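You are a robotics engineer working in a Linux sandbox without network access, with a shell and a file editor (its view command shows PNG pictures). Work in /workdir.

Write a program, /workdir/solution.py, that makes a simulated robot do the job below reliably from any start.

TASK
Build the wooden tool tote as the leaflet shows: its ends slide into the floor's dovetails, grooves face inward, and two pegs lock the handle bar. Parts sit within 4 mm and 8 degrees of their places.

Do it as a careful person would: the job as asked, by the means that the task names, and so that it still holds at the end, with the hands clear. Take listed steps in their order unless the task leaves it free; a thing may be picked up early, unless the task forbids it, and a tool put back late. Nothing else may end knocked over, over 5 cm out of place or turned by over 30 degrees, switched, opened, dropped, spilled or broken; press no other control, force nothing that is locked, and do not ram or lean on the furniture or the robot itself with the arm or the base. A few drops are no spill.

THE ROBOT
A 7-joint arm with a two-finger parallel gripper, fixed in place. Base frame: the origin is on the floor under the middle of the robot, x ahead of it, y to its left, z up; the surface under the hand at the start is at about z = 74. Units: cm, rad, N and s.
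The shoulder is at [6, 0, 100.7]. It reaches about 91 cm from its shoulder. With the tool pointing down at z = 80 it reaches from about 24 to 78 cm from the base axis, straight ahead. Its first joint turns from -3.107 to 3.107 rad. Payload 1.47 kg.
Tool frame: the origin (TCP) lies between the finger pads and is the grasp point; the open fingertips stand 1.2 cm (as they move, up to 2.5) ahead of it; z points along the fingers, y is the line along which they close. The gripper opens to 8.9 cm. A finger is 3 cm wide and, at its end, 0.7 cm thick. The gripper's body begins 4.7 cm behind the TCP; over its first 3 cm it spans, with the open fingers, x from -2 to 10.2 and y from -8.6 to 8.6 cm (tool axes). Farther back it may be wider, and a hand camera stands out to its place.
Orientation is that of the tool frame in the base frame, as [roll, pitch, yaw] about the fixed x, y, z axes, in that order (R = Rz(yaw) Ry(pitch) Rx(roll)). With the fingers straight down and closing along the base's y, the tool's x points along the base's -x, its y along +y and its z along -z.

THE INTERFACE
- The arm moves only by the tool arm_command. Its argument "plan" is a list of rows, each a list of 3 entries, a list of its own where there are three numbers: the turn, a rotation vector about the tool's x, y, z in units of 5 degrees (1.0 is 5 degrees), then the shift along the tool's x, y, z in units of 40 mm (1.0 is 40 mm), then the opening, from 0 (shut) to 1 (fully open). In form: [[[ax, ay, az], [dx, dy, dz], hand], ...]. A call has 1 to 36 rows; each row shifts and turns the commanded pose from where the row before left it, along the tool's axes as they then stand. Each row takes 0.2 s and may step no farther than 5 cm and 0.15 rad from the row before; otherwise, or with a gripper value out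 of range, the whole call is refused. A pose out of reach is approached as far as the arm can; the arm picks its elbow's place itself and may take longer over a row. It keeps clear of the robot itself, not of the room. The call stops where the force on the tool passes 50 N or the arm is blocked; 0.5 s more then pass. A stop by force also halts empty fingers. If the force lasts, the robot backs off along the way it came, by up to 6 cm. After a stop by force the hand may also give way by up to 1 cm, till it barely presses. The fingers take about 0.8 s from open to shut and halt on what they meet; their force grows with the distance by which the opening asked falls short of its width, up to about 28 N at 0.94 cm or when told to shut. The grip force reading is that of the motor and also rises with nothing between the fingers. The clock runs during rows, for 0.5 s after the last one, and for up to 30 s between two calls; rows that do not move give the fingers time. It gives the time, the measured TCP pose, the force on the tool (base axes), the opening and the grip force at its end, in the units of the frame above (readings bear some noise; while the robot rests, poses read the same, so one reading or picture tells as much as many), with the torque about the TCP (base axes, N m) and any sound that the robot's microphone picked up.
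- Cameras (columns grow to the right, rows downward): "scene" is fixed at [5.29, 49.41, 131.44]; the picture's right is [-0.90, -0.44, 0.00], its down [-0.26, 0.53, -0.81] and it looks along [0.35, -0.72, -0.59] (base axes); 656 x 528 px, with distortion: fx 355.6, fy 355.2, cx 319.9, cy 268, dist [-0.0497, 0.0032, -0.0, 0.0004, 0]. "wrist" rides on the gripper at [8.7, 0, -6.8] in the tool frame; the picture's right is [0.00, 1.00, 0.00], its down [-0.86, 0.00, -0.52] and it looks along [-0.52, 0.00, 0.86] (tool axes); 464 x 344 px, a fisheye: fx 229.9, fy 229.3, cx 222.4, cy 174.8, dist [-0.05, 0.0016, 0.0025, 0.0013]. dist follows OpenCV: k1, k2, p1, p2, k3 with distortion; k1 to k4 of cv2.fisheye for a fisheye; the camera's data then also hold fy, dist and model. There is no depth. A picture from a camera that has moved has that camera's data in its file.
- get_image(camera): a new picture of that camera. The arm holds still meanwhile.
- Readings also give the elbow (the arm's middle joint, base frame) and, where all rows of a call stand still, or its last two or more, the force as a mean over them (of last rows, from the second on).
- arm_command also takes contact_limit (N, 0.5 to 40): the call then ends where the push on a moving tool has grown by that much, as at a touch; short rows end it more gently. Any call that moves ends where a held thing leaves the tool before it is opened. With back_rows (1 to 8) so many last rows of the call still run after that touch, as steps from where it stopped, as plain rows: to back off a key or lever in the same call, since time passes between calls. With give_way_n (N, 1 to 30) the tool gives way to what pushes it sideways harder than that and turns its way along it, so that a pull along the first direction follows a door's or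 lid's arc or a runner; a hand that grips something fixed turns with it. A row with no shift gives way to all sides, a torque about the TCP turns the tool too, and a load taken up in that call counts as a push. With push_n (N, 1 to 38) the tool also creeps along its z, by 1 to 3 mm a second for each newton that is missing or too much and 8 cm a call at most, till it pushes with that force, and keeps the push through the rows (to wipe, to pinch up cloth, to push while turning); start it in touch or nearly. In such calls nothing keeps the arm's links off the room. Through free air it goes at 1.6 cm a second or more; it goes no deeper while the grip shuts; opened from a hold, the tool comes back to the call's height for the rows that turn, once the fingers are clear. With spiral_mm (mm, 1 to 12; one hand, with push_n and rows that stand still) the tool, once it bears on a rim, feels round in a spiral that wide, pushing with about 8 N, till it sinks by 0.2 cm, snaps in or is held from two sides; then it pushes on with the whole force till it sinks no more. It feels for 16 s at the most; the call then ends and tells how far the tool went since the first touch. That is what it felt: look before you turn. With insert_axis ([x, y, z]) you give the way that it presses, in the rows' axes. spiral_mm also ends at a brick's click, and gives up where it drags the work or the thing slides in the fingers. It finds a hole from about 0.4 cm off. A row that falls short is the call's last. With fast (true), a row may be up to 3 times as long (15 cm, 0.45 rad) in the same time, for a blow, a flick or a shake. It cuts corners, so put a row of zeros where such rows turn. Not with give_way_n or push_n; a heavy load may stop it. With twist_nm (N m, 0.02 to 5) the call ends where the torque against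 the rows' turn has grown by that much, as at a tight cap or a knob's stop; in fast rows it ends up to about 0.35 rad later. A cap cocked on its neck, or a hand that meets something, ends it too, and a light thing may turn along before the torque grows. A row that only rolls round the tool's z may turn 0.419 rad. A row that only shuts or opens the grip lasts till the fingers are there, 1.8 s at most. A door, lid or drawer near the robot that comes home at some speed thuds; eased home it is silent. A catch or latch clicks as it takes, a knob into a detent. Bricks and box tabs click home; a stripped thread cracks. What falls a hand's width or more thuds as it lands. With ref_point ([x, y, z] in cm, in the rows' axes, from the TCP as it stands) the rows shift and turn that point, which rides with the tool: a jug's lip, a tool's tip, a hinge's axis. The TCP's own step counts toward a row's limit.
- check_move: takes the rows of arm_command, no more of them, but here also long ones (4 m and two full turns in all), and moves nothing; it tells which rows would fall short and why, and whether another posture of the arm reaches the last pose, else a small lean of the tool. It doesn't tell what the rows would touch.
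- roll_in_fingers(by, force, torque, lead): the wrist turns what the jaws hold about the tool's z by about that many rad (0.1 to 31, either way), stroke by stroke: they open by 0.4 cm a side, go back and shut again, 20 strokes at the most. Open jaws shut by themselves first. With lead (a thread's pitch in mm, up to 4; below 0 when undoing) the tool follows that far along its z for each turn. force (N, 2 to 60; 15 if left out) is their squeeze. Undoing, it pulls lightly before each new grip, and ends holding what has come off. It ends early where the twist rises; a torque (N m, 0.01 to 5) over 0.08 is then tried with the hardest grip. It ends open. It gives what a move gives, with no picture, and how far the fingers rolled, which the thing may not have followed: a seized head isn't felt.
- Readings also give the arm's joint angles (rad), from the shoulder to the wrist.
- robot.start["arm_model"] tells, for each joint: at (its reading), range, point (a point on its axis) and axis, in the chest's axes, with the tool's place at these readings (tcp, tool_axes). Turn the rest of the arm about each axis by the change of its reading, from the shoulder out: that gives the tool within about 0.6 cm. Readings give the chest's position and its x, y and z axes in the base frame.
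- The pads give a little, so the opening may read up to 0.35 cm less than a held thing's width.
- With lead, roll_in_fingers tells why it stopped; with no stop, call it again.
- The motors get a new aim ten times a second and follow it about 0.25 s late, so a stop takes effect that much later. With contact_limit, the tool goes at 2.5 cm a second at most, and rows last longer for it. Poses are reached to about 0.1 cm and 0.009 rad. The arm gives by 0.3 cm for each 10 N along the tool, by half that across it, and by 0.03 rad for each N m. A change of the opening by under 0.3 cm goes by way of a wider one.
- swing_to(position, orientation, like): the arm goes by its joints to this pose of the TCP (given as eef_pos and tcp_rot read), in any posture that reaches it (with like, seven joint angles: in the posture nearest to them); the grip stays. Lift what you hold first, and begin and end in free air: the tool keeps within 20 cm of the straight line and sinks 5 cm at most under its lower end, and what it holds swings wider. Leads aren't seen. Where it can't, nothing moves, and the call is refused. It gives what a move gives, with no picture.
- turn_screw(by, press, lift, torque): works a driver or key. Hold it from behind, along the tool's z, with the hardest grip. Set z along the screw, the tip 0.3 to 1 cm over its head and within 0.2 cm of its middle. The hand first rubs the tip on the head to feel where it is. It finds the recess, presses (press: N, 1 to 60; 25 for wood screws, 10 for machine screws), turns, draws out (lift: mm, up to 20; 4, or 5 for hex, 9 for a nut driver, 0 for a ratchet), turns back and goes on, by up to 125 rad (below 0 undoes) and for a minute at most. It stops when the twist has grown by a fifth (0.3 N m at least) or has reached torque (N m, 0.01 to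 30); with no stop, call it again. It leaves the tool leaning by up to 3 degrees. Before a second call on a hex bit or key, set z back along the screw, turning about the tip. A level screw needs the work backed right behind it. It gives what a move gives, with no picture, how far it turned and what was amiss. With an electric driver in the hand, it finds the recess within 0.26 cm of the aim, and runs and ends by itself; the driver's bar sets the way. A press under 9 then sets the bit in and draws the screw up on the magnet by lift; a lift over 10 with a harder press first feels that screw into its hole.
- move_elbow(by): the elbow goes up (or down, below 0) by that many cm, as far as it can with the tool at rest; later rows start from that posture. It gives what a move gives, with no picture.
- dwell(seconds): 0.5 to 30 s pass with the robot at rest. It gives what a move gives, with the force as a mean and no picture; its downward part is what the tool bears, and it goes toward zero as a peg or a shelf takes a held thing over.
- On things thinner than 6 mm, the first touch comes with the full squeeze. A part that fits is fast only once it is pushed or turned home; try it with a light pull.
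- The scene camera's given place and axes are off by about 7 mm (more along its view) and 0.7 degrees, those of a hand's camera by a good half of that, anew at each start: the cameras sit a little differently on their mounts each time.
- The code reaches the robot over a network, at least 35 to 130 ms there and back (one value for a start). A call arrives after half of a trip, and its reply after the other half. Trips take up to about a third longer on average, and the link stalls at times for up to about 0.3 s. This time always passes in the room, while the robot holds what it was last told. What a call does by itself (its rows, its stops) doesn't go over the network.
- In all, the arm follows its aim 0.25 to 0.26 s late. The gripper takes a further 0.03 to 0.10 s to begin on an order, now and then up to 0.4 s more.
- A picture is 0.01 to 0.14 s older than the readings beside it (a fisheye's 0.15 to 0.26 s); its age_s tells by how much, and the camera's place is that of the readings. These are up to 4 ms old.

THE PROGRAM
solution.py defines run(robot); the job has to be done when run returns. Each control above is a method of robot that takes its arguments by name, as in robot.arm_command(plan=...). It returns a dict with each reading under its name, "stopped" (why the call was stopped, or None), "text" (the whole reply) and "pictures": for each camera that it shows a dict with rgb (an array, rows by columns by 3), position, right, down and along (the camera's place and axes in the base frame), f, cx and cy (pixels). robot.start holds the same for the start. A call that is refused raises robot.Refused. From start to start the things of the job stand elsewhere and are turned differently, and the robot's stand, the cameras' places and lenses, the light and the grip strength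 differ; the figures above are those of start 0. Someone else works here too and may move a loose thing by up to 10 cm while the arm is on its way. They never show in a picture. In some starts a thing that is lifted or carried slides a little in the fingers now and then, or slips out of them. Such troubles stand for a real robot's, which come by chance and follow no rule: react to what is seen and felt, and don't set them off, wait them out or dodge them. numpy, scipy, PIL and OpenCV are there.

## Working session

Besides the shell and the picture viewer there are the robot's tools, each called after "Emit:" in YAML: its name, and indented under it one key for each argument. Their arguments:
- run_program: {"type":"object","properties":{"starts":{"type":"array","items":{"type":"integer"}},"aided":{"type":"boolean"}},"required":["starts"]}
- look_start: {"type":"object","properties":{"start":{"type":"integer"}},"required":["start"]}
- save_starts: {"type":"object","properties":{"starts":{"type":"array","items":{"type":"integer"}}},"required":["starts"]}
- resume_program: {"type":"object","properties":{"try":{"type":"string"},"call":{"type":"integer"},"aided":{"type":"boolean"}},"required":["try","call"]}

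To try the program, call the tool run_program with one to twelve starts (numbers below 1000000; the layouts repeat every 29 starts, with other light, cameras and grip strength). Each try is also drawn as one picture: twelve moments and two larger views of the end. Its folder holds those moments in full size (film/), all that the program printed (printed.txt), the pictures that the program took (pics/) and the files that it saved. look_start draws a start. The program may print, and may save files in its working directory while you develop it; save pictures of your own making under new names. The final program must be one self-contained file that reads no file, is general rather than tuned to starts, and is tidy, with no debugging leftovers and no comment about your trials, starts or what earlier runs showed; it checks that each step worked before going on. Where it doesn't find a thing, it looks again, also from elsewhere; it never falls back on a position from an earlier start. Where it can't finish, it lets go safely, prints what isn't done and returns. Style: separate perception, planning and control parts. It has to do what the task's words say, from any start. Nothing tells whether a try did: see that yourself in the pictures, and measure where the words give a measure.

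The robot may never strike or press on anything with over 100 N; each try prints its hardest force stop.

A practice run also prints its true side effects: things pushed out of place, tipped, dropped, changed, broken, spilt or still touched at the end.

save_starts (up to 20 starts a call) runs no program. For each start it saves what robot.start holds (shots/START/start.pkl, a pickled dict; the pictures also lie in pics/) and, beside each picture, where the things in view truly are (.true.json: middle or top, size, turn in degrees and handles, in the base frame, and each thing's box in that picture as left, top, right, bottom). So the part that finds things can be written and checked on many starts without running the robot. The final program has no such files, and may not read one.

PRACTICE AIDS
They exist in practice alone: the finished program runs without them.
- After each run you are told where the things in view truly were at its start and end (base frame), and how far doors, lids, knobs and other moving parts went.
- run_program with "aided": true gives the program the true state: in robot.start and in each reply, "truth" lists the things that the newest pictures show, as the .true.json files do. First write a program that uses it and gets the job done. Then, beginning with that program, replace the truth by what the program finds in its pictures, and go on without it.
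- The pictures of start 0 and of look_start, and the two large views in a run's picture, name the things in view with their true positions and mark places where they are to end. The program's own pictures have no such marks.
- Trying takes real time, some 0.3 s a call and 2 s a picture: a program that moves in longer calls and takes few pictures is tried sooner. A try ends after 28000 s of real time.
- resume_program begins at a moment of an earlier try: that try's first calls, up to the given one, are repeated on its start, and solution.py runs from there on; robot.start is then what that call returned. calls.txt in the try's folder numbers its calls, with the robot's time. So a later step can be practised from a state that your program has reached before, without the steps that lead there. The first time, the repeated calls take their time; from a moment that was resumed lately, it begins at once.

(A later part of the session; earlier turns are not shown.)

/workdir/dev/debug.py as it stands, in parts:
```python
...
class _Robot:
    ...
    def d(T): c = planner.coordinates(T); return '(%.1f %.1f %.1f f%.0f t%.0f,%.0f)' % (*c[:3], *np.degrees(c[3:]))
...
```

View /workdir/runs/037_start207/film.png

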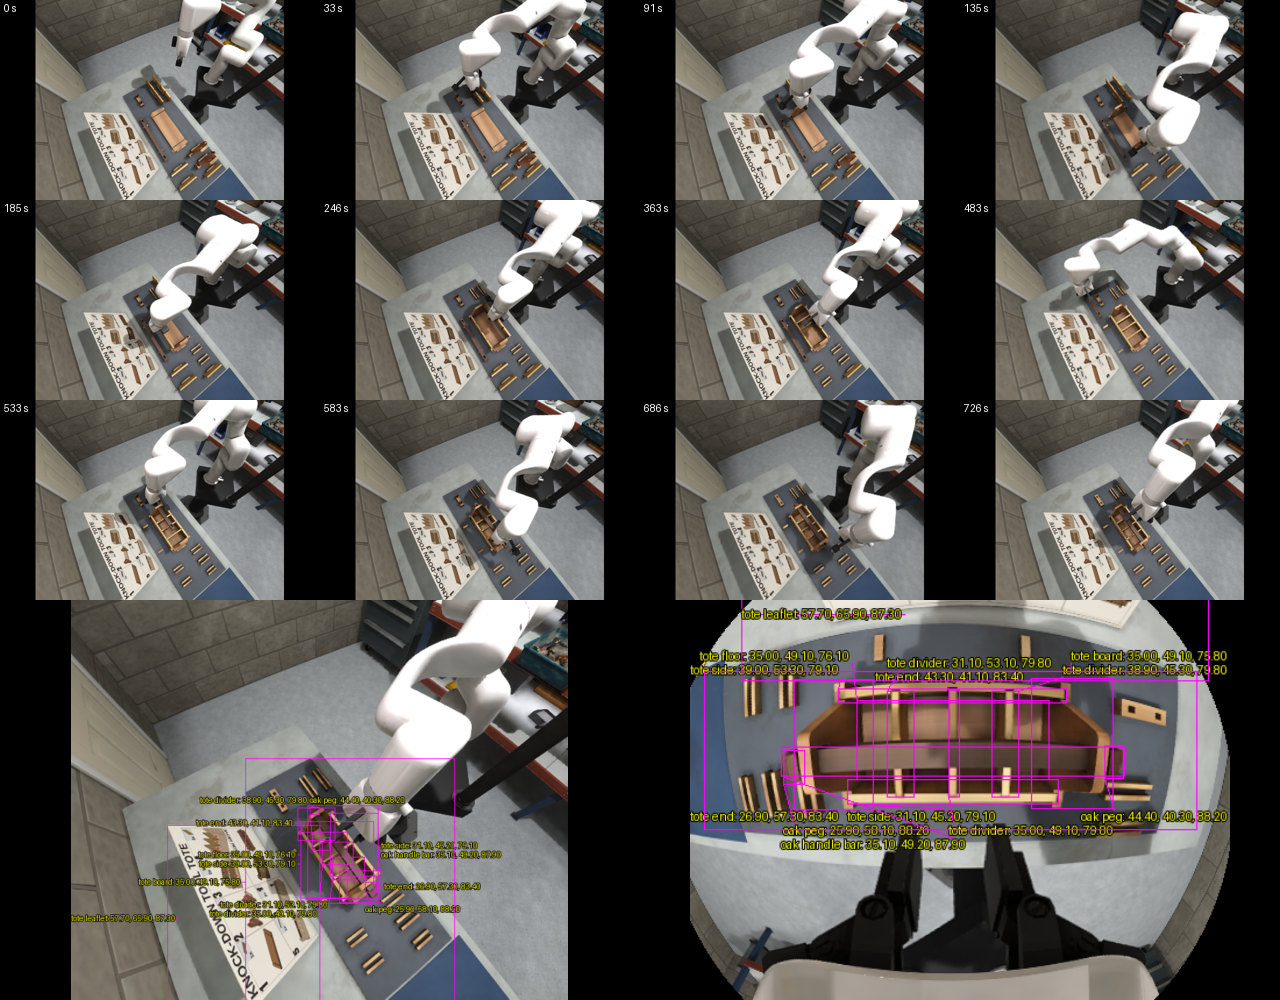

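```bash
cd /workdir; cat src/1_kit.py; cat src/3_control.py
```

```text
# ======================================================================================
# The kit and the hand
# ======================================================================================

TABLE_Z = 74.0
BOARD_THICKNESS = 1.2
FLOOR_TOP = 1.8
SLOT_X = 11.5          # the dovetail slots, from the middle of the floor
TAIL_HEIGHT = 0.9
SHOULDER_Z = 6.6       # on an end: where its grooves open
GROOVE_Y = 5.61        # on an end: the middle of its grooves
GROOVE_FOOT_Z = 2.0
WINDOW_Z = (10.8, 13.1)
NOTCH_Z = 2.75         # on a side: where its tenons begin
PEG_HOLE_X = 12.8
PEG_SHANK = 3.3
LEVELS = (-BOARD_THICKNESS, 0.0, 0.4, 0.87, 1.2, FLOOR_TOP, 2.2, 2.4)    # table, board and the tops of what is on it


def end_shape():
    """Upright on its tail, with the grooves towards -x."""
    def half(z):
        return 4.8 - 2.42 * (z - SHOULDER_Z) / (14.5 - SHOULDER_Z)

    def slab(z0, z1, y0=None):
        left = [-half(z) if y0 is None else y0 for z in (z0, z1)]
        return prism(0, -0.6, 0.6, [(left[0], z0), (half(z0), z0), (half(z1), z1), (left[1], z1)])

    tail = np.vstack([box(-0.45, 0.45, -4.55, 4.55, 0, 0), box(-0.3, 0.3, -4.9, 4.9, TAIL_HEIGHT, TAIL_HEIGHT)])
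    return Shape([tail, box(-0.6, 0.6, -6.9, 6.9, TAIL_HEIGHT, GROOVE_FOOT_Z),
                  box(-0.6, 0.6, -5.04, 5.04, GROOVE_FOOT_Z, SHOULDER_Z),
                  slab(SHOULDER_Z, WINDOW_Z[0]), slab(WINDOW_Z[1], 14.5)]
                 + mirrored([box(-0.6, 0.6, 6.18, 6.9, GROOVE_FOOT_Z, SHOULDER_Z),
                             box(0.0, 0.6, 5.04, 6.18, GROOVE_FOOT_Z, SHOULDER_Z),
                             slab(*WINDOW_Z, y0=1.075)], 1))


def side_shape():
    """Upright along x, with the grooves towards +y."""
    return Shape([box(-10.85, 10.85, -0.5, 0.1, 0, 7.2)]
                 + mirrored([box(10.85, 11.45, -0.5, 0.5, NOTCH_Z, 7.2), box(0.47, 5.03, 0.1, 0.5, 0, 7.2),
                             box(5.97, 10.85, 0.1, 0.5, 0, 7.2)], 0))


def bar_shape():
    """Along x about its middle, with the peg holes along z."""
    tip = np.vstack([box(13.6, 15.0, -1, 1, -1, 1), box(15.3, 15.3, -0.7, 0.7, -0.7, 0.7)])
    return Shape([box(-12, 12, -1, 1, -1, 1)] + mirrored([tip] + mirrored([box(12, 13.6, 0.57, 1, -1, 1)], 1), 0))


def floor_shape():
    middle = prism(1, -5, 5, [(-10.92, 0.87), (10.92, 0.87), (11.12, FLOOR_TOP), (-11.12, FLOOR_TOP)])
    lip = prism(1, -5, 5, [(12.08, 0.87), (14, 0.87), (14, FLOOR_TOP), (11.88, FLOOR_TOP)])
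    return Shape([box(-14, 14, -5, 5, 0, 0.87), middle] + mirrored([lip], 0))


END, SIDE, BAR, FLOOR = end_shape(), side_shape(), bar_shape(), floor_shape()
DIVIDER = Shape([box(-0.4, 0.4, -5.45, 5.45, 0, 5.67)])
PEG = Shape([np.vstack([box(-0.4, 0.4, -0.23, 0.23, 0, 0), box(-0.58, 0.58, -0.41, 0.41, 0.3, PEG_SHANK)]),
             box(-0.58, 0.58, -1.18, 1.18, PEG_SHANK, 4.97)])

# Where the board's racks hold the parts.
RACKS = {
    "first end": (END, shift(-20, -7)),
    "second end": (END, shift(-26.8, -7) @ turn("z", 180)),
    "first side": (SIDE, shift(27, -6.3) @ turn("z", 180)),
    "second side": (SIDE, shift(27, -12.5)),
    "first divider": (DIVIDER, shift(-22.5, 8.5)),
    "second divider": (DIVIDER, shift(-30, 8.5)),
    "third divider": (DIVIDER, shift(-33.5, -7)),
    "handle bar": (BAR, shift(0, 11.8, 2.2)),
    "first peg": (PEG, shift(25, 6, 0.4)),
    "second peg": (PEG, shift(31, 6, 0.4)),
}


def fittings_shape():
    """The stops, rests and rails that are fixed to the board."""
    rails = {END: mirrored([box(0.68, 1.46, -3.5, 3.5, 0, 2.4)], 0),
             SIDE: mirrored([box(-4.5, 4.5, 0.58, 1.36, 0, 2.2)], 1),
             DIVIDER: mirrored([box(0.48, 1.26, -3, 3, 0, 1.8)], 0)}
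    stops = mirrored([box(12.4, 14, 5.08, 6.06, 0, 0.7)], 1) + [box(14.08, 15.05, -3.5, 3.5, 0, 0.7)]
    peg_block = [box(23, 33, 4.8, 5.48, 0, 2.4), box(23, 33, 6.52, 7.2, 0, 2.4), box(23, 33, 5.48, 6.52, 0, 0.4)]
    peg_block += [box(x0, x1, 5.48, 6.52, 0.4, 2.4) for x0, x1 in ((23, 24.3), (25.7, 30.3), (31.7, 33))]
    return Shape(mirrored(stops + [box(8.4, 9.6, 10, 13.6, 0, 1.2)], 0) + peg_block
                 + [apply(T, rail) for shape, T in RACKS.values() for rail in rails.get(shape, [])])


FITTINGS = fittings_shape()
BOARD = Shape([box(-39, 39, -15, 15, -BOARD_THICKNESS, 0)], gap=0.5)

# Where the leaflet may stand, if it is right behind the board.
LEAFLET_SPACE = Solid([prism(0, -38, 38, [(16.6, -BOARD_THICKNESS), (30, 25), (45, 25), (45, -BOARD_THICKNESS)])])

FULL_OPENING = 8.92
CAMERA_MOUNT = pose((8.66, 0, -6.76), Rotation.from_euler("zy", (90, -31.15), degrees=True).as_matrix())


def fingertip_lead(opening):
    """How far the fingertips stand ahead of the TCP."""
    return -2.98 + np.sqrt(5.5 ** 2 - (opening / 2 - 0.9) ** 2)


@functools.lru_cache(maxsize=None)
def hand_shape(opening, with_camera=True):
    """Fingers, knuckles, body and camera in the tool frame."""
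    y, tip = opening / 2, fingertip_lead(opening)
    swing = np.arcsin((y - 0.9) / 5.5) + 0.49
    elbow = np.array([3.5, -9.0]) + 5.5 * np.array([np.sin(swing), np.cos(swing)])
    blade = prism(0, -1.6, 1.6, [(y, tip), (y + 0.7, tip), (y + 1.2, tip - 1.8), (y + 1.2, tip - 3.8), (y, tip - 3.8)])
    bracket = prism(0, -1.3, 1.3, [(y, tip - 3.8), (y + 1.6, tip - 3.8), (y + 3.3, tip - 5.9), (y + 3.3, tip - 6.8),
                                   (1.4, -7.5), (y, tip - 5.2)])
    knuckle = prism(0, -0.65, 0.65, [(y + 2.6, tip - 5.6), elbow + (0, 0.3), elbow - (0, 0.5), (3.5, -9.6)])
    body = np.vstack([box(-2, 2, -4.4, 4.4, -4.7, -4.7), box(-2.2, 2.2, -5.3, 5.3, -5.6, -5.6),
                      box(-3.6, 3.6, -4.6, 4.6, -14.5, -14.5)])
    motor, wrist = box(-5.8, -3, -1.8, 1.8, -12.2, -8), box(-3.9, 3.9, -3.9, 3.9, -26, -14.5)
    pieces = mirrored([blade, bracket, knuckle], 1) + [body, motor, wrist]
    if with_camera:
        pieces += [apply(CAMERA_MOUNT, box(-1.8, 1.8, -1.4, 1.4, -2.5, 0)),
                   np.vstack([box(8.6, 9.4, -0.7, 0.7, -8.4, -8.4), box(3.4, 4.4, -0.7, 0.7, -13, -13)])]
    return Shape(pieces, gap=0.6)



# ======================================================================================
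# Control
# ======================================================================================

class Slipped(Trouble):
    """The held part has left the fingers."""


class Arm:
    """Moves the tool along straight legs and keeps track of the pose that it was told to hold.

    A leg is a goal pose and the length of the steps towards it; a step takes 0.2 s.
    """

    def __init__(self, robot):
        self.robot = robot
        self._note(robot.start)
        self.aim = self.tool
        self.trail = collections.deque([self.aim], maxlen=10)
        self.hand = min(self.opening / FULL_OPENING, 1.0)
        self.held_width = 0.0

    def _note(self, reply):
        self.reply = reply
        self.tool = pose(reply["eef_pos"], Rotation.from_euler("xyz", reply["tcp_rot"]).as_matrix())
        self.opening = reply["width"]
        self.settled = False

    def _check_grip(self):
        if self.opening < self.held_width - 0.45:
            self.held_width = 0.0
            raise Slipped("it slipped in the fingers")

    def _aims(self, legs):
        aims = [self.aim]
        for goal, step in legs:
            start = aims[-1]
            way = to_vector(inverse(start) @ goal)
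            count = max(np.linalg.norm(way[:3]) / step, np.linalg.norm(way[3:]) / min(0.14, 0.045 * step), 1)
            aims += [between(start, goal, share) for share in np.linspace(0, 1, int(np.ceil(count)) + 1)[1:]]
        return aims

    def _rows(self, aims):
        steps = [to_vector(inverse(a) @ b) for a, b in zip(aims, aims[1:])]
        return [[(s[3:] / np.radians(5)).tolist(), (s[:3] / 4).tolist(), self.hand] for s in steps]

    def _send(self, aims, **options):
        try:
            self._note(self.robot.arm_command(plan=self._rows(aims), **options))
        except self.robot.Refused as refusal:
            raise Trouble(f"a move was refused ({refusal})") from refusal
        arrived = not self.reply["stopped"] and gap(aims[-1], self.tool) < 1.5
        self.aim, self.settled = aims[-1], arrived and gap(aims[-2], aims[-1]) < 0.1
        if "push_n" in options:
            self.aim = self.tool
        elif not arrived:
            passed = [between(a, b, share) for a, b in zip(aims, aims[1:]) for share in np.linspace(0, 1, 11)]
            self.aim = min(passed, key=lambda T: gap(T, self.tool))
            if gap(self.aim, self.tool) > 0.4:
                self.aim = self.tool
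        self.trail.extend(aims[:np.argmin([gap(T, self.aim) for T in aims]) + 1])
        self._check_grip()
        return arrived

    def reaches(self, goals):
        """Whether the arm could go through the poses from where it is."""
        aims = [self.aim] + [T for T, after in zip(goals, goals[1:]) if gap(T, after) > 0.01] + goals[-1:]
        try:
            return "fall short" not in self.robot.check_move(plan=self._rows(aims))["text"]
        except self.robot.Refused:
            return False

    def attempt(self, *legs, **options):
        """Follows the legs; tells whether the tool got to their end."""
        aims = self._aims(legs)
        return all(self._send(aims[i:i + 37], **options) for i in range(0, len(aims) - 1, 36))

    def move(self, *legs, **options):
        if not self.attempt(*legs, **options):
            raise Trouble(f"the arm was stopped ({self.reply['stopped'] or 'out of reach'})")

    def easing(self, goal, start=None, step=2.0):
        """Legs that reach the goal slowly, since the joints then come to rest nearest to their aims."""
        start = self.aim if start is None else start
        far = gap(start, goal)
        legs = [(between(goal, start, rest / far), s) for rest, s in ((1.2, step), (0.3, 0.3)) if far > 1.2 * rest]
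        return legs + [(goal, 0.06)]

    def trim(self):
        """Takes up the offset between the aim and the tool, which is in free air, but for the joints' backlash."""
        self.aim = between(self.aim, self.tool, 1 - 0.1 / max(gap(self.aim, self.tool), 0.2))

    def resistance(self, way):
        """The force with which the tool is pushed back against a direction in the base frame."""
        return -np.dot(self.reply["ft_force"], way)

    def back_off(self):
        """Goes a little way back along the way it came."""
        self.attempt((next((T for T in reversed(self.trail) if gap(T, self.aim) > 0.8), self.trail[0]), 0.4))

    def feel_round(self, way, force, width):
        """Bears on a rim along a direction in the base frame and circles till the held part sinks."""
        self.attempt((self.aim, 1), push_n=force, spiral_mm=10 * width, insert_axis=(way @ self.aim[:3, :3]).tolist())

    def swing(self, goal, joints):
        """Goes to a pose in a posture like the given one, or else straight there."""
        angles = Rotation.from_matrix(goal[:3, :3]).as_euler("xyz")
        try:
            self._note(self.robot.swing_to(position=goal[:3, 3].tolist(), orientation=angles.tolist(), like=joints))
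            self.aim = goal if gap(goal, self.tool) < 0.5 else self.tool
        except self.robot.Refused:
            self.attempt((goal, 3))

    def prepare_opening(self, width):
        """The fingers go to this width during the next move."""
        self.hand, self.held_width = float(np.clip(width / FULL_OPENING, 0, 1)), 0.0

    def set_opening(self, width):
        self.prepare_opening(width)
        self.attempt((self.aim, 1))

    def grip(self, width):
        """Shuts the fingers; tells whether they hold something of about this width."""
        self.set_opening(0)
        self.held_width = self.opening if abs(self.opening - width) < 0.3 + 0.12 * width else 0.0
        return self.held_width > 0

    def picture(self, camera):
        if not self.settled:
            self._note(self.robot.dwell(seconds=0.5))
            self.settled = True
            self._check_grip()
        return self.robot.get_image(camera=camera)["pictures"][camera]
```

```bash
cd /workdir; sed -n 22,56p runs/037_start207/out.txt | cut -c1-215; echo ...; sed -n 142,216p runs/037_start207/out.txt | cut -c1-215
```

```text
** choose first end exact  w1.2 (-20.0 -7.0 11.6 f90 t0,-0) -> (11.5 -0.0 12.6 f90 t0,-0) checks 1 0.6s
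 21  38.8 hover<approach         n17 at [-19.92  -6.84  18.58] e[  0.08   0.13  -0.03 |   1    0    4] F [ 0.9  0.1 -0.5] M [-0.01  0.04  0.02] w 2.47    
      fit#22 inspect kit[ -0.02   0.04  -0.02 |  -0   -0   -0] first end [  0.01  -0.00  -0.00 |   0    0    3] s0.89 b56 floor s0.97 fit s0.95
 23  43.6 pick<advance           n19 at [-19.83  -7.04  11.57] e[  0.14  -0.03  -0.04 |   1    1    1] F [0.1 0.8 1.1] M [-0.01 -0.02 -0.03] w 2.47 co=5   
 24  44.9 set_opening<grip       n1  at [-19.86  -7.04  11.6 ] e[  0.11  -0.03  -0.01 |   1    1   -1] F [-0.1  0.7  0. ] M [ 0.03  0.06 -0.03] w 1.18    
 25  48.3 carry<advance          n13 at [-19.85  -6.99  16.54] e[  0.13   0.02  -0.07 |   1   -1    1] F [ 0.5 -0.4 -0.9] M [ 0.   -0.    0.03] w 1.18 co=8   
 26  62.4 carry<advance          n36 at [10.38 -9.56 15.68] e[  0.04  -0.06  -0.05 |   0   -1    1] F [-0.6 -0.2 -0. ] M [-0.    0.   -0.02] w 1.18 co=4   
 27  63.9 carry<advance          n3  at [ 11.53 -10.82  15.63] e[  0.03  -0.06  -0.10 |  -2    1   -5] F [-0.1 -0.4 -2.3] M [-0.01  0.01  0.03] w 1.18 co=4   
 28  67.0 carry<advance          n12 at [ 11.54 -10.84  13.97] e[  0.04  -0.09  -0.01 |  -2    1   -5] F [-0.3  0.1 -1.7] M [ 0.01 -0.01 -0.05] w 1.18 co=4   
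      fit#25 check_hold kit[ -0.02  -0.10  -0.01 |   0    0    0] grip[  0.01  -0.02  -0.00 |   1   -1   -1] first end [ -0.00 -10.77   1.48 |  -2    3   -5] s0.95 b115 floor s0.98 fit s0.92
      ** refit first end [ -0.05   0.01   0.12 |   1    3   -0] s0.97 b122 3.1s
 31  73.2 line_up<fit_end        n9  at [ 11.57 -10.71  12.54] e[  0.04   0.06  -0.05 |  -0    2   -5] F [ 0.2 -0.8  0.1] M [ 0.07 -0.01  0.05] w 1.18 co=4   
 32  81.0 slide<fit_end          n36 at [11.53 -2.7  12.54] e[  0.01   0.11  -0.04 |  -0    2   -5] F [-0.4  0.8 -1. ] M [-0.   -0.03 -0.  ] w 1.18 co=5   
 33  83.9 slide<fit_end          n11 at [11.59 -0.34 12.56] e[  0.07   0.07  -0.03 |  -2    2   -5] F [ 0.1  0.2 -0.5] M [ 0.01 -0.   -0.01] w 1.18 co=5   
      fit#27 fit_end kit[  0.03   0.07   0.03 |   0   -0   -0] grip[  0.00  -0.01   0.02 |   1   -2   -1] first end [  0.02  -0.42  -0.01 |  -3    3   -4] s0.94 b84 floor s0.97 fit s0.92
 35  86.6 feel_to<ease_home      n9  at [11.57  0.09 12.6 ] e[  0.06   0.10  -0.01 |  -3    3    5] F [-0.8  0.5 -2.1] M [ 0.01  0.06 -0.05] w 1.18 co=8   
 36  87.7 ease_home<fit_end      n2  at [11.54  0.03 12.66] e[  0.03   0.11   0.05 |  -1   -1    1] F [ 0.7  0.4 -1.5] M [ 0.11 -0.01 -0.08] w 1.18 co=6   
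 37  90.3 let_go<join            n9  at [11.45 -0.04 19.78] e[ -0.05   0.04   0.17 |   1   -1    2] F [-0.1 -0.1 -0.5] M [0.01 0.01 0.03] w 2.58    
      fit#30 inspect kit[ -0.01  -0.04  -0.00 |   0    0    0] first end [  0.03   0.12  -0.00 |  -4   -0    4] s0.93 b84 floor s0.96 fit s0.95
** choose second end exact  w1.2 (-26.8 -7.0 11.6 f90 t0,-0) -> (-11.5 -0.0 12.6 f90 t0,-0) checks 1 0.4s
 41  95.6 hover<approach         n16 at [-26.62  -7.14  18.55] e[  0.13  -0.15  -0.06 |   1   -2    1] F [ 0.8 -0.4  0.5] M [ 0.01 -0.   -0.01] w 2.58    
      fit#32 inspect kit[ -0.00   0.07   0.00 |   0    0    1] second end [ -0.00  -0.01  -0.00 |  -0    0    4] s0.91 b61 floor s0.97 fit s0.96
 43 100.4 pick<advance           n19 at [-26.9   -7.07  11.6 ] e[ -0.11  -0.07  -0.01 |   1   -2    5] F [ 0.8 -0.5 -0.1] M [ 0.01 -0.01 -0.  ] w 2.58 co=5   
 44 101.6 set_opening<grip       n1  at [-26.86  -7.08  11.6 ] e[ -0.07  -0.07  -0.01 |   1   -6    5] F [ 1.5 -0.2  0.6] M [-0.   -0.06  0.01] w 1.20    
 45 104.8 carry<advance          n12 at [-26.87  -7.06  16.62] e[ -0.08  -0.06   0.01 |   1   -2    5] F [-0.6  0.6 -1.9] M [ 0.01 -0.01  0.02] w 1.20 co=8   
 46 113.6 carry<advance          n24 at [-11.44 -10.73  15.73] e[  0.06   0.05  -0.01 |  -0   -1   -1] F [-0.5  0.8 -1.1] M [ 0.01  0.03 -0.01] w 1.20 co=4   
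 47 116.3 carry<advance          n10 at [-11.48 -10.76  14.01] e[  0.02   0.02   0.02 |  -0   -1   -1] F [-1.1 -0.1 -1.1] M [-0.01  0.03  0.  ] w 1.20 co=4   
      fit#35 check_hold kit[  0.01  -0.01  -0.00 |   0   -0   -0] grip[  0.07  -0.02  -0.01 |  -0   -0   -0] second end [ -0.01 -10.70   1.51 |  -1    0    0] s0.97 b98 floor s0.97 fit s0.97
 50 119.3 line_up<fit_end        n9  at [-11.57 -10.83  12.62] e[ -0.09  -0.08   0.04 |   0   -2   -0] F [-0.1 -0.4 -1.9] M [ 0.   -0.    0.04] w 1.20 co=4   
 51 127.1 slide<fit_end          n36 at [-11.53  -2.82  12.53] e[ -0.05   0.05  -0.05 |   0   -2   -0] F [-0.2 -0.1 -1.6] M [0.03 0.01 0.01] w 1.20 co=5   
 52 130.1 slide<fit_end          n11 at [-11.57  -0.46  12.56] e[ -0.09   0.01  -0.02 |   0   -4   -0] F [ 0.5  0.2 -1.7] M [-0.01 -0.01 -0.03] w 1.20 co=5   
      fit#37 fit_end kit[  0.01  -0.01   0.02 |  -0    0    0] grip[  0.07  -0.02  -0.00 |  -1   -0   -0] second end [ -0.08  -0.37   0.02 |  -0   -1   -1] s0.97 b92 floor s0.98 fit s0.96
 54 132.7 feel_to<ease_home      n8  at [-11.53  -0.07  12.58] e[ -0.04   0.01  -0.01 |   1   -2   -1] F [ 0.4  0.1 -1. ] M [ 0.01  0.02 -0.01] w 1.20 co=8   
 55 135.4 let_go<join            n9  at [-11.45  -0.19  19.63] e[  0.05  -0.11   0.04 |  -1    3   -1] F [ 0.5  0.8 -0.3] M [ 0.01  0.01 -0.03] w 2.56    
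      fit#40 inspect kit[  0.00   0.02  -0.03 |  -0   -0   -0] second end [ -0.06  -0.00  -0.00 |   0    3    1] s0.89 b58 floor s0.90 fit s0.96
...
** choose handle bar exact  w2.0 (3.0 11.8 4.2 f180 t-0,-0) -> (14.5 0.2 14.9 f181 t-0,0) checks 1 0.7s
157 460.8 hover<approach         n22 at [ 2.74 11.87  7.06] e[ -0.26   0.07  -0.15 |   0   -2   -0] F [-0.4  0.6  0.4] M [ 0.04 -0.02  0.02] w 3.29    
      fit#94 inspect kit[  0.03  -0.02  -0.01 |   0    0    3] handle bar [  0.00   0.01  -0.00 |   0    1   -2] s0.98 b127 floor s0.80 fit s0.82
159 465.0 pick<advance           n11 at [ 3.13 11.87  4.31] e[  0.14   0.06   0.11 |  -0   -2   -2] F [ 0.6  0.3 -0.2] M [ 0.02 -0.02 -0.02] w 3.29 co=5   
160 466.2 set_opening<grip       n1  at [ 3.13 11.86  4.32] e[  0.13   0.05   0.12 |  -0   -2   -2] F [-0.4 -0.4  0.8] M [ 0.03  0.03 -0.  ] w 1.99    
161 468.8 carry<advance          n8  at [ 3.13 11.76  6.76] e[  0.13  -0.05   0.06 |  -0   -2   -2] F [-0.4 -0.7 -0.9] M [-0.01 -0.01  0.  ] w 1.99 co=8   
162 483.0 carry<advance          n36 at [32.15 11.46 10.41] e[  0.15  -0.04   0.03 |  -0   -2   -2] F [-0.1 -0.4  0.1] M [ 0.01 -0.04  0.01] w 1.99 co=4   
163 490.3 carry<advance          n19 at [32.53  0.27 15.04] e[  0.22  -0.10   0.06 |  -1    1   -3] F [ 0.1  0.4 -0.5] M [-0.03 -0.03 -0.01] w 1.99 co=4   
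164 491.1 carry<advance          n1  at [32.54  0.26 15.02] e[  0.23  -0.11   0.04 |  -1    1   -3] F [ 0.8  0.1 -1.1] M [-0.01 -0.05 -0.01] w 1.99 co=4   
165 493.3 enter_window<fit_bar   n8  at [31.49  0.25 15.01] e[  0.16  -0.06   0.03 |  -1    1   -1] F [ 0.1 -0.6 -1. ] M [-0.02 -0.01 -0.01] w 1.99 co=6   
      fit#97 check_hold kit[ -0.04   0.03   0.01 |  -0   -0   -3] grip[  0.13  -0.01   0.11 |   0    1   -1] handle bar [ 28.41   0.24   0.18 |  -1    3    9] s0.94 b96 floor s0.88 fit s0.94
      ** refit handle bar [ -0.01  -0.00  -0.04 |   0    1   -0] s0.96 b109 2.4s
168 500.5 feel_to<enter_window   n11 at [30.63  0.41 15.03] e[  0.21   0.07   0.05 |  -1    1    2] F [ 1.1  0.6 -2. ] M [-0.03 -0.01 -0.02] w 1.99 co=4   
169 508.3 wiggle<enter_window    n36 at [29.75  0.26 15.06] e[  0.23  -0.08   0.09 |  -1    1    2] F [ 0.7  0.  -1. ] M [-0.   -0.04 -0.01] w 1.99 co=7   
      fit#100 check_hold kit[  0.00  -0.01   0.00 |   0    0   -0] grip[  0.13  -0.02   0.11 |   0    1   -0] handle bar [ 26.62   0.22   0.24 |  -1    2    9] s0.94 b93 floor s0.89 fit s0.95
172 519.6 fit_bar<join           n29 at [15.81  0.21 15.12] e[  0.19   0.01   0.15 |  -1   -1    3] F [ 0.2  0.6 -1.2] M [-0.   -0.04 -0.01] w 1.99 co=6   
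173 525.0 wiggle<fit_bar         n24 at [14.81  0.18 15.09] e[  0.19   0.00   0.13 |  -1   -1    3] F [ 0.8  0.1 -0.9] M [-0.01 -0.01 -0.04] w 1.99 co=7   
      fit#103 check_hold kit[ -0.02   0.04  -0.00 |   0    0    0] grip[  0.12  -0.02   0.11 |   0    1   -1] handle bar [ 11.71   0.09   0.29 |  -2    2    9] s0.95 b87 floor s0.96 fit s0.92
176 528.9 feel_to<ease_home      n5  at [14.76  0.16 14.94] e[  0.14   0.00   0.05 |  -1   -0    4] F [-0.6 -0.1 -0.6] M [ 0.   -0.03  0.03] w 1.99 co=8   
177 530.2 ease_home<fit_bar      n3  at [14.6   0.16 14.89] e[  0.12  -0.01   0.00 |  -1   -0    4] F [ 0.3 -1.3 -0.9] M [-0.01 -0.06 -0.01] w 1.99 co=6   
178 532.6 let_go<join            n6  at [14.54  0.13 17.94] e[  0.06  -0.03   0.05 |  -1   -0    4] F [-0.1 -0.1  0.5] M [ 0.   -0.    0.01] w 3.32    
      fit#106 inspect kit[ -0.01  -0.02  -0.00 |   0    0    0] handle bar [ 11.48   0.14  -0.00 |  -1    3   11] s0.96 b120 floor s0.94 fit s0.92
** choose handle bar exact entered w2.0 (3.5 0.1 14.0 f181 t0,-0) -> (-8.0 -0.0 14.2 f180 t-0,0) checks 1 0.6s
182 538.8 hover<approach         n10 at [ 3.7   0.01 18.06] e[  0.23  -0.05   0.02 |   2    1   -1] F [-0.1 -0.1 -0.3] M [ 0.01 -0.01 -0.01] w 3.32    
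      fit#108 inspect kit[ -0.00  -0.02  -0.01 |  -0    0   -1] handle bar [ 11.51   0.14   0.00 |  -1    3   10] s0.92 b98 floor s0.95 fit s0.83
184 543.3 pick<advance           n13 at [ 3.49  0.18 14.04] e[ -0.02   0.11   0.00 |   0    1   -0] F [ 0.6 -0.2  0.4] M [-0.05 -0.02 -0.03] w 3.32 co=5   
185 544.5 set_opening<grip       n1  at [ 3.49  0.16 14.04] e[ -0.02   0.10   0.00 |   0    1   -0] F [-1.  -0.8 -0.2] M [-0.02 -0.05 -0.  ] w 2.00    
186 549.0 enter_window<fit_bar   n19 at [-2.85  0.14 14.16] e[ -0.03   0.11  -0.01 |  -5   -0    2] F [-0.1 -0.4 -0.5] M [-0.01  0.08  0.01] w 2.00 co=6   
      fit#111 check_hold kit[  0.03   0.02   0.00 |   0    0    1] grip[ -0.08  -0.02   0.00 |   0   -2    0] handle bar [  5.21   0.17   0.11 |  -6    3    7] s0.93 b109 floor s0.90 fit s0.93
      ** refit handle bar [ -0.02   0.00   0.04 |   0   -2    0] s0.95 b119 2.8s
189 557.0 feel_to<enter_window   n10 at [-3.92 -0.06 14.2 ] e[ -0.13  -0.06   0.02 |   2   -3   -2] F [-0.5 -0.1 -1.1] M [-0.01  0.06  0.06] w 2.00 co=4   
190 564.8 wiggle<enter_window    n36 at [-4.67 -0.04 14.17] e[  0.02  -0.04  -0.00 |   2   -3   -2] F [-0.  -0.3 -0.4] M [0.02 0.06 0.01] w 2.00 co=7   
      fit#114 check_hold kit[ -0.01   0.00   0.00 |   0    0    0] grip[ -0.05  -0.02   0.01 |   0   -2   -0] handle bar [  3.39   0.00   0.14 |   1   -0    7] s0.95 b88 floor s0.83 fit s0.94
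193 575.0 wiggle<fit_bar         n36 at [-6.45  0.09 14.23] e[  0.12   0.11   0.00 |   2   -1   -2] F [-0.6 -0.7 -1.1] M [ 0.01  0.09 -0.01] w 2.00 co=7   
194 582.8 wiggle<fit_bar         n36 at [-7.86 -0.03 14.15] e[  0.20   0.00  -0.03 |   2   -1   -2] F [-0.4 -0.2 -0.9] M [-0.02  0.08  0.01] w 2.00 co=7   
      fit#117 check_hold kit[  0.03   0.00   0.01 |  -0    0    1] grip[ -0.08  -0.02   0.00 |   0   -2   -0] handle bar [  0.20  -0.00   0.10 |   0    2    6] s0.89 b73 floor s0.82 fit s0.95
197 589.6 feel_to<ease_home      n3  at [-7.93  0.05 14.15] e[  0.16   0.02   0.06 |   2   -1    3] F [-0.6 -0.9  0. ] M [-0.04  0.08 -0.02] w 2.00 co=8   
198 591.1 ease_home<fit_bar      n4  at [-8.18  0.08 14.17] e[  0.07   0.06   0.08 |   2   -1    3] F [ 0.4 -0.  -0.8] M [ 0.01  0.04 -0.01] w 2.00 co=6   
199 592.1 ease_home<fit_bar      n2  at [-8.07  0.   14.13] e[  0.09  -0.02   0.04 |   1   -1    3] F [ 0.1 -0.2 -1.1] M [ 0.    0.08 -0.02] w 2.00 co=6   
200 594.4 let_go<join            n7  at [-8.08  0.01 18.15] e[  0.08  -0.01   0.06 |   2   -1    3] F [-0.4 -0.4 -0.3] M [ 0.04  0.02 -0.02] w 3.33    
      fit#120 inspect kit[ -0.02   0.00  -0.01 |   0    0   -0] handle bar [ -0.01   0.08  -0.00 |   1   -3    7] s0.93 b107 floor s0.90 fit s0.95
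** choose first peg exact  w1.2 (25.0 6.0 6.5 f90 t-0,0) -> (12.8 0.1 18.2 f90 t-0,-0) checks 1 0.5s
204 602.5 hover<approach         n20 at [25.19  5.85  9.53] e[  0.16  -0.17   0.07 |  -4    2   -1] F [-0.4 -0.7  0.3] M [ 0.    0.01 -0.02] w 2.42    
      fit#122 inspect kit[  0.03  -0.07   0.01 |   0    0   -0] first peg [  0.02  -0.02  -0.00 |   0    0   -6] s0.87 b20 floor s0.91 fit s0.96
206 605.8 pick<advance           n11 at [24.97  6.04  6.4 ] e[ -0.03   0.06  -0.06 |  -3    2   -5] F [-0.8  1.2  0.3] M [-0.01 -0.01 -0.02] w 2.42 co=5   
207 607.0 set_opening<grip       n1  at [24.97  6.    6.37] e[ -0.04   0.03  -0.09 |  -3    1   -5] F [ 0.6 -0.7 -0.3] M [-0.04  0.03  0.04] w 1.19    
208 610.2 carry<advance          n12 at [24.89  6.03 10.89] e[ -0.11   0.06  -0.07 |  -3    2   -5] F [-0.3  0.1  0.9] M [ 0.04 -0.04 -0.02] w 1.19 co=8   
209 622.4 carry<advance          n32 at [14.35  0.41 21.91] e[ -0.01   0.15  -0.05 |   1    1   -3] F [-0.1 -0.1  0.4] M [ 0.    0.01 -0.02] w 1.19 co=4   
210 624.4 carry<advance          n7  at [14.21  0.43 21.12] e[ -0.15   0.17  -0.09 |   1    1   -3] F [ 0.1 -0.1 -0.2] M [ 0.01  0.01 -0.02] w 1.19 co=4   
      fit#125 check_hold kit[ -0.02   0.07  -0.00 |   0    0    1] grip[ -0.04   0.00  -0.09 |  -0    2    0] first peg [  1.44   0.30   4.75 |  -1    3   -4] s0.91 b25 floor s0.84 fit s0.94
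213 629.3 line_up<fit_from_above n10 at [12.72  0.29 20.43] e[  0.01   0.04   0.03 |   1    1   -5] F [ 1.3  0.2 -0. ] M [-0.01 -0.08 -0.02] w 1.19 co=4   
214 633.9 slide<fit_from_above   n20 at [12.85  0.2  18.14] e[  0.07   0.09  -0.01 |   1   -0    3] F [-0.1 -0.1  0.1] M [ 0.01 -0.01  0.03] w 1.19 co=4.0   
215 636.0 let_go<join            n6  at [12.77  0.26 21.11] e[ -0.01   0.15  -0.04 |   1   -0    3] F [-0.4 -0.2  0.5] M [ 0.03 -0.03  0.01] w 2.47    
216 637.4 press_peg<join         n4  at [13.03  0.26 20.91] e[ -0.00   0.09  -0.04 |  -2    1   -3] F [ 0.1 -0.1  0.7] M [ 0.01 -0.02 -0.01] w 0.00    
217 643.0 press_peg<join         n25 at [13.1   0.21 17.9 ] e[  0.07   0.04   0.65 |  -2    1   -3] F [ 0.2 -1.1 -0.2] M [-0.03  0.01 -0.03] w 0.00 co=8 stopped in row 25: TOUCH  
218 644.9 press_peg<join         n6  at [13.04  0.19 20.94] e[  0.01   0.02  -0.01 |  -2    1   -3] F [0.2 0.2 0.7] M [ 0.02 -0.01  0.03] w 3.00    
      fit#128 inspect kit[  0.00  -0.02  -0.01 |  -0    0   -0] first peg [  0.01   0.17   0.03 |  -0    2   -0] s0.68 b5 floor s0.83 fit s0.92
** choose second peg exact  w1.2 (31.0 6.0 6.5 f90 t-0,0) -> (-12.8 -0.0 18.2 f90 t0,0) checks 1 0.9s
222 649.9 hover<approach         n12 at [31.02  6.14  9.42] e[  0.01   0.12  -0.04 |  -2    1   -3] F [ 0.6  0.1 -0.2] M [ 0.01 -0.01  0.02] w 2.48    
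      fit#130 inspect kit[  0.02  -0.04   0.02 |   0   -0   -1] second peg [  0.03   0.03  -0.00 |   0    0   -8] s0.84 b18 floor s0.91 fit s0.94
224 653.1 pick<advance           n11 at [31.07  5.89  6.4 ] e[  0.05  -0.13  -0.06 |  -2    0   -1] F [ 0.8 -0.1  0.1] M [ 0.05  0.01 -0.03] w 2.48 co=5   
225 654.3 set_opening<grip       n1  at [31.08  5.9   6.43] e[  0.06  -0.12  -0.03 |  -2    0   -1] F [-0.8  0.8 -0.1] M [-0.01  0.01  0.02] w 1.22    
226 657.7 carry<advance          n11 at [31.08  5.91 11.16] e[  0.06  -0.11  -0.05 |  -2    0   -1] F [-0.4  0.4  0.6] M [ 0.01  0.01 -0.  ] w 1.22 co=8   
227 672.0 carry<advance          n36 at [13.57 -9.6  11.11] e[  0.19  -0.10  -0.10 |  -1   -1   -2] F [ 0.1 -0.1 -0.2] M [-0.01  0.04 -0.01] w 1.22 co=4   
228 686.4 carry<advance          n36 at [-15.92  -9.52  15.72] e[  0.08  -0.02  -0.09 |   0   -1   -3] F [ 1.  -0.   0.6] M [ 0.02  0.01 -0.  ] w 1.22 co=4   
229 693.8 carry<advance          n19 at [-14.35  -0.26  22.09] e[  0.14  -0.07  -0.14 |   0   -1   -3] F [-0.3  0.7  0. ] M [ 0.02 -0.01 -0.01] w 1.22 co=4   
230 696.2 carry<advance          n9  at [-14.44  -0.23  21.24] e[  0.05  -0.05   0.01 |   0   -1   -3] F [ 0.4 -0.7 -0.9] M [0.01 0.01 0.04] w 1.22 co=4   
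      fit#133 check_hold kit[  0.02   0.07  -0.02 |  -0    0    1] grip[  0.12  -0.01  -0.02 |   0    1   -0] second peg [ -1.70  -0.17   4.83 |  -1    2   -4] s0.93 b27 floor s0.87 fit s0.95
233 699.6 line_up<fit_from_above n10 at [-12.81  -0.21  20.39] e[ -0.04  -0.00  -0.05 |  -0   -1   -3] F [ 0.1  0.2 -0.3] M [0.   0.03 0.02] w 1.22 co=4   
234 704.3 slide<fit_from_above   n20 at [-12.79  -0.29  18.15] e[ -0.02  -0.17  -0.04 |  -0   -1   -3] F [ 0.5 -0.1 -0.4] M [-0.01 -0.01  0.03] w 1.22 co=4.0   
235 706.5 let_go<join            n6  at [-12.67  -0.18  21.05] e[  0.11  -0.06  -0.14 |  -0   -1   -3] F [-0.6  0.3  0.3] M [ 0.02  0.04 -0.01] w 2.51    
236 708.0 press_peg<join         n4  at [-12.98  -0.14  20.87] e[  0.09  -0.09  -0.05 |  -2   -1   -2] F [-0.6 -0.4  0.1] M [-0.01  0.05  0.02] w 0.02    
237 713.7 press_peg<join         n25 at [-13.13  -0.09  17.92] e[ -0.05  -0.03   0.70 |  -2   -1   -2] F [-0.5 -0.1  0.8] M [0.03 0.01 0.01] w 0.02 co=8 stopped in row 25: TOUCH  
238 715.4 press_peg<join         n5  at [-13.08  -0.21  20.92] e[  0.00  -0.15   0.00 |  -2   -1   -2] F [-0.2  0.5  0.1] M [-0.01  0.01 -0.03] w 2.99    
      fit#136 inspect kit[ -0.04   0.02   0.01 |   0    0    0] second peg [  0.01  -0.25   0.01 |   1    2    3] s0.86 b22 floor s0.87 fit s0.95
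```

```bash
cd /workdir; cat > dev/t_rev.py <<'E'
import re,glob,sys,numpy as np,collections
D=collections.defaultdict(list); M=[]
for b in sys.argv[1:]:
  for f in sorted(glob.glob(f'/workdir/runs/{b}_start*/out.txt')):
    t=open(f).read(); r={}
    for m in re.finditer(r'\*\* review (\w+ \w+) \[(.*?)\] ([\d.]+)',t): r[m[1]]=np.r_[[float(x) for x in m[2].split()],float(m[3])]
    if len(r)<10 or 'The tote is built' not in t: continue
    ins={}
    for n in ('first end','second end'):
        mm=[m for m in re.finditer(r'inspect kit\[.*?\] '+n+r' \[(.*?)\|',t)]
        ins[n]=float(mm[-1][1].split()[1])
    for k,v in r.items(): D[k].append(v)
    k=max(r,key=lambda k:np.linalg.norm(r[k][:3])); M.append((round(float(np.linalg.norm(r[k][:3])),2),f.split('/')[3],k,r[k].tolist(),'ends at insert',list(ins.values()),'at end',[r[n][1] for n in ins]))
    D['ins'].append(np.r_[list(ins.values()),[r[n][1] for n in ins]])
for k,v in D.items(): print('%-15s'%k,'mean',np.round(np.mean(v,0),2),'sd',np.round(np.std(v,0),2),'max',np.round(np.abs(v).max(0),2))
print(len(M),np.round(np.percentile([m[0] for m in M],[50,75,90,100]),2))
for m in sorted(M)[-8:]: print(*m)
I=np.array(D['ins']); print(np.round(np.corrcoef(I.T),2), np.std(I[:,2:]-I[:,:2],0))
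E
python3 dev/t_rev.py 026 027 028 029 030 037; grep -n "def seat_of" -A75 src/4_planning.py
```

```text
first end       mean [0.04 0.06 0.01 0.24] sd [0.03 0.09 0.01 0.11] max [0.11 0.23 0.03 0.5 ]
second end      mean [-0.02  0.01  0.    0.22] sd [0.03 0.09 0.01 0.14] max [0.1  0.19 0.02 0.9 ]
first side      mean [-0.08  0.1   0.01  0.29] sd [0.06 0.07 0.01 0.18] max [0.17 0.23 0.03 0.9 ]
second side     mean [-0.01 -0.03 -0.    0.29] sd [0.05 0.06 0.01 0.17] max [0.14 0.19 0.02 0.8 ]
first divider   mean [ 0.01  0.04 -0.    0.45] sd [0.04 0.08 0.01 0.15] max [0.12 0.25 0.02 1.  ]
second divider  mean [-0.01  0.05  0.    0.3 ] sd [0.05 0.09 0.01 0.18] max [0.12 0.27 0.01 0.9 ]
third divider   mean [-0.03 -0.02 -0.    0.38] sd [0.06 0.08 0.01 0.21] max [0.16 0.18 0.01 1.1 ]
handle bar      mean [0.01 0.   0.01 0.31] sd [0.05 0.07 0.01 0.21] max [0.14 0.23 0.05 1.1 ]
first peg       mean [-0.02  0.01  0.03  0.13] sd [0.05 0.11 0.02 0.06] max [0.13 0.28 0.06 0.3 ]
second peg      mean [ 0.03 -0.06  0.01  0.13] sd [0.07 0.1  0.03 0.07] max [0.17 0.31 0.07 0.4 ]
ins             mean [0.01 0.02 0.06 0.01] sd [0.05 0.05 0.09 0.09] max [0.19 0.14 0.23 0.19]
69 [0.18 0.22 0.25 0.35]
0.25 028_start124 second divider [-0.12, 0.22, -0.0, 0.3] ends at insert [0.03, 0.03] at end [np.float64(0.15), np.float64(0.05)]
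0.26 026_start105 first peg [0.05, 0.25, 0.01, 0.2] ends at insert [-0.19, 0.01] at end [np.float64(0.18), np.float64(-0.03)]
0.26 029_start157 first peg [-0.05, -0.25, 0.02, 0.1] ends at insert [0.02, 0.02] at end [np.float64(-0.11), np.float64(-0.04)]
0.27 030_start188 second divider [0.04, 0.27, 0.01, 0.2] ends at insert [0.04, -0.01] at end [np.float64(0.12), np.float64(0.19)]
0.27 030_start194 second peg [0.06, -0.26, -0.01, 0.1] ends at insert [0.03, 0.0] at end [np.float64(0.0), np.float64(-0.06)]
0.28 037_start207 first peg [0.04, 0.28, 0.03, 0.1] ends at insert [0.12, -0.0] at end [np.float64(0.17), np.float64(-0.02)]
0.33 026_start107 second peg [0.12, -0.31, 0.03, 0.1] ends at insert [-0.02, 0.04] at end [np.float64(0.05), np.float64(-0.17)]
0.35 026_start100 second peg [0.17, -0.3, 0.03, 0.2] ends at insert [0.04, 0.02] at end [np.float64(0.2), np.float64(-0.11)]
[[ 1.   -0.16  0.1  -0.02]
 [-0.16  1.   -0.11  0.13]
 [ 0.1  -0.11  1.    0.21]
 [-0.02  0.13  0.21  1.  ]] [0.09994916 0.09298183]
96:def seat_of(part, world):
97-    """Where the part belongs on the board, given how the parts that take it really stand."""
98-    seat = world.floor.T @ SEATS[part.name]
99-    if part.shape not in TAKERS:
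100-        return seat
101-    names, height = TAKERS[part.shape]
102-    joints = []
103-    for name in names:
104-        there, joint = SEATS[name], apply(SEATS[part.name], (0, 0, height))
105-        if len(names) == 2:
106-            across = np.argmax(np.abs(there[:2, 3]))
107-            joint[across] = there[across, 3]
108-        joints.append((apply(world.floor.T, joint), apply(world.place_of(world.parts[name]) @ inverse(there), joint)))
109-    planned, real = np.array(joints).transpose(1, 0, 2)
110-    span, offsets = planned[-1] - planned[0], real - planned
111-    yaw = np.cross(span, offsets[-1] - offsets[0])[2] / max(span @ span, 1)
112-    mean = offsets.mean(0) * {BAR: (0, 1, 0), PEG: (1, 1, 1)}.get(part.shape, (1, 1, 0))
113-    return shift(*mean) @ pose(seat[:3, 3], turn("z", np.degrees(yaw))[:3, :3] @ seat[:3, :3])
114-
115-
116-def misfit(part, seat, world):
117-    """The shift of the part's middle from a seat, and its turn in degrees."""
118-    T = min((world.place_of(part) @ naming for naming in namings(part.shape)), key=lambda T: gap(T, seat))
119-    return (apply(T, part.shape.middle) - apply(seat, part.shape.middle),
120-            np.degrees(np.linalg.norm(to_vector(inverse(seat) @ T)[3:])))
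121-
122-
123-class Joint:
124-    """A straight way by which a part goes to a goal.
125-
126-    The rims are the distances from the goal at which the part enters something. The gate is the point
127-    where it first does so, and the part comes to the way's mouth from `aside`.
128-    """
129-
130-    def __init__(self, goal, way, rims, gate=None, aside=(0, 0, 0)):
131-        self.goal, self.way, self.rims = goal, np.array(way, float), rims
132-        self.depth = max(rims, default=0)
133-        self.mouth = self.short_by(self.depth + 0.8)
134-        self.gate = self.mouth[:3, 3] if gate is None else gate
135-        self.start = shift(*aside) @ self.mouth
136-
137-    def short_by(self, distance):
138-        return shift(*(-distance * self.way)) @ self.goal
139-
140-    def left(self, T):
141-        return (self.goal[:3, 3] - T[:3, 3]) @ self.way
142-
143-    def astray(self, T):
144-        """Whether a part at the pose is off the way."""
145-        on_way = self.short_by(self.left(T))
146-        off = apply(T @ inverse(on_way), self.gate) - self.gate
147-        turned = np.linalg.norm(to_vector(inverse(on_way) @ T)[3:])
148-        return turned > 0.5 or np.linalg.norm(np.cross(off, self.way)) > 0.6
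149-
150-    def holds(self, T):
151-        """Whether a part at the pose has entered already."""
152-        return -5 < self.left(T) < self.depth and not self.astray(T)
153-
154-    def left_for(self, shape, T):
155-        """How far a part at the pose has still to go, however its frame is named; None if it has not entered."""
156-        return next((self.left(T @ naming) for naming in namings(shape) if self.holds(T @ naming)), None)
157-
158-    def poses_from(self, left):
159-        return np.array([self.short_by(distance) for distance in np.linspace(left, 0, 2 + int(abs(left) / 2))])
160-
161-
162-def joint_of(part, world, halfway=False):
163-    """The way into the part's seat. The bar needs a new grip `halfway`, where it balances in the first end."""
164-    seat, planned = seat_of(part, world), world.floor.T @ SEATS[part.name]
165-    if part.shape is END:
166-        way = world.floor.T[:3, 1]
167-        return Joint(shift(z=0.08) @ seat, way, (9.9,), seat[:3, 3] - 5 * way, (0, 0, 1.4))
168-    if part.shape is BAR:
169-        line = shift(z=0.15) @ seat
170-        goal, rims = (line @ shift(SLOT_X), (15.9,)) if halfway else (line, (27.4, 4.4))
171-        return Joint(goal, -line[:3, 0], rims, apply(line, (SLOT_X, 0, 0)), (1, 0, 0))
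```

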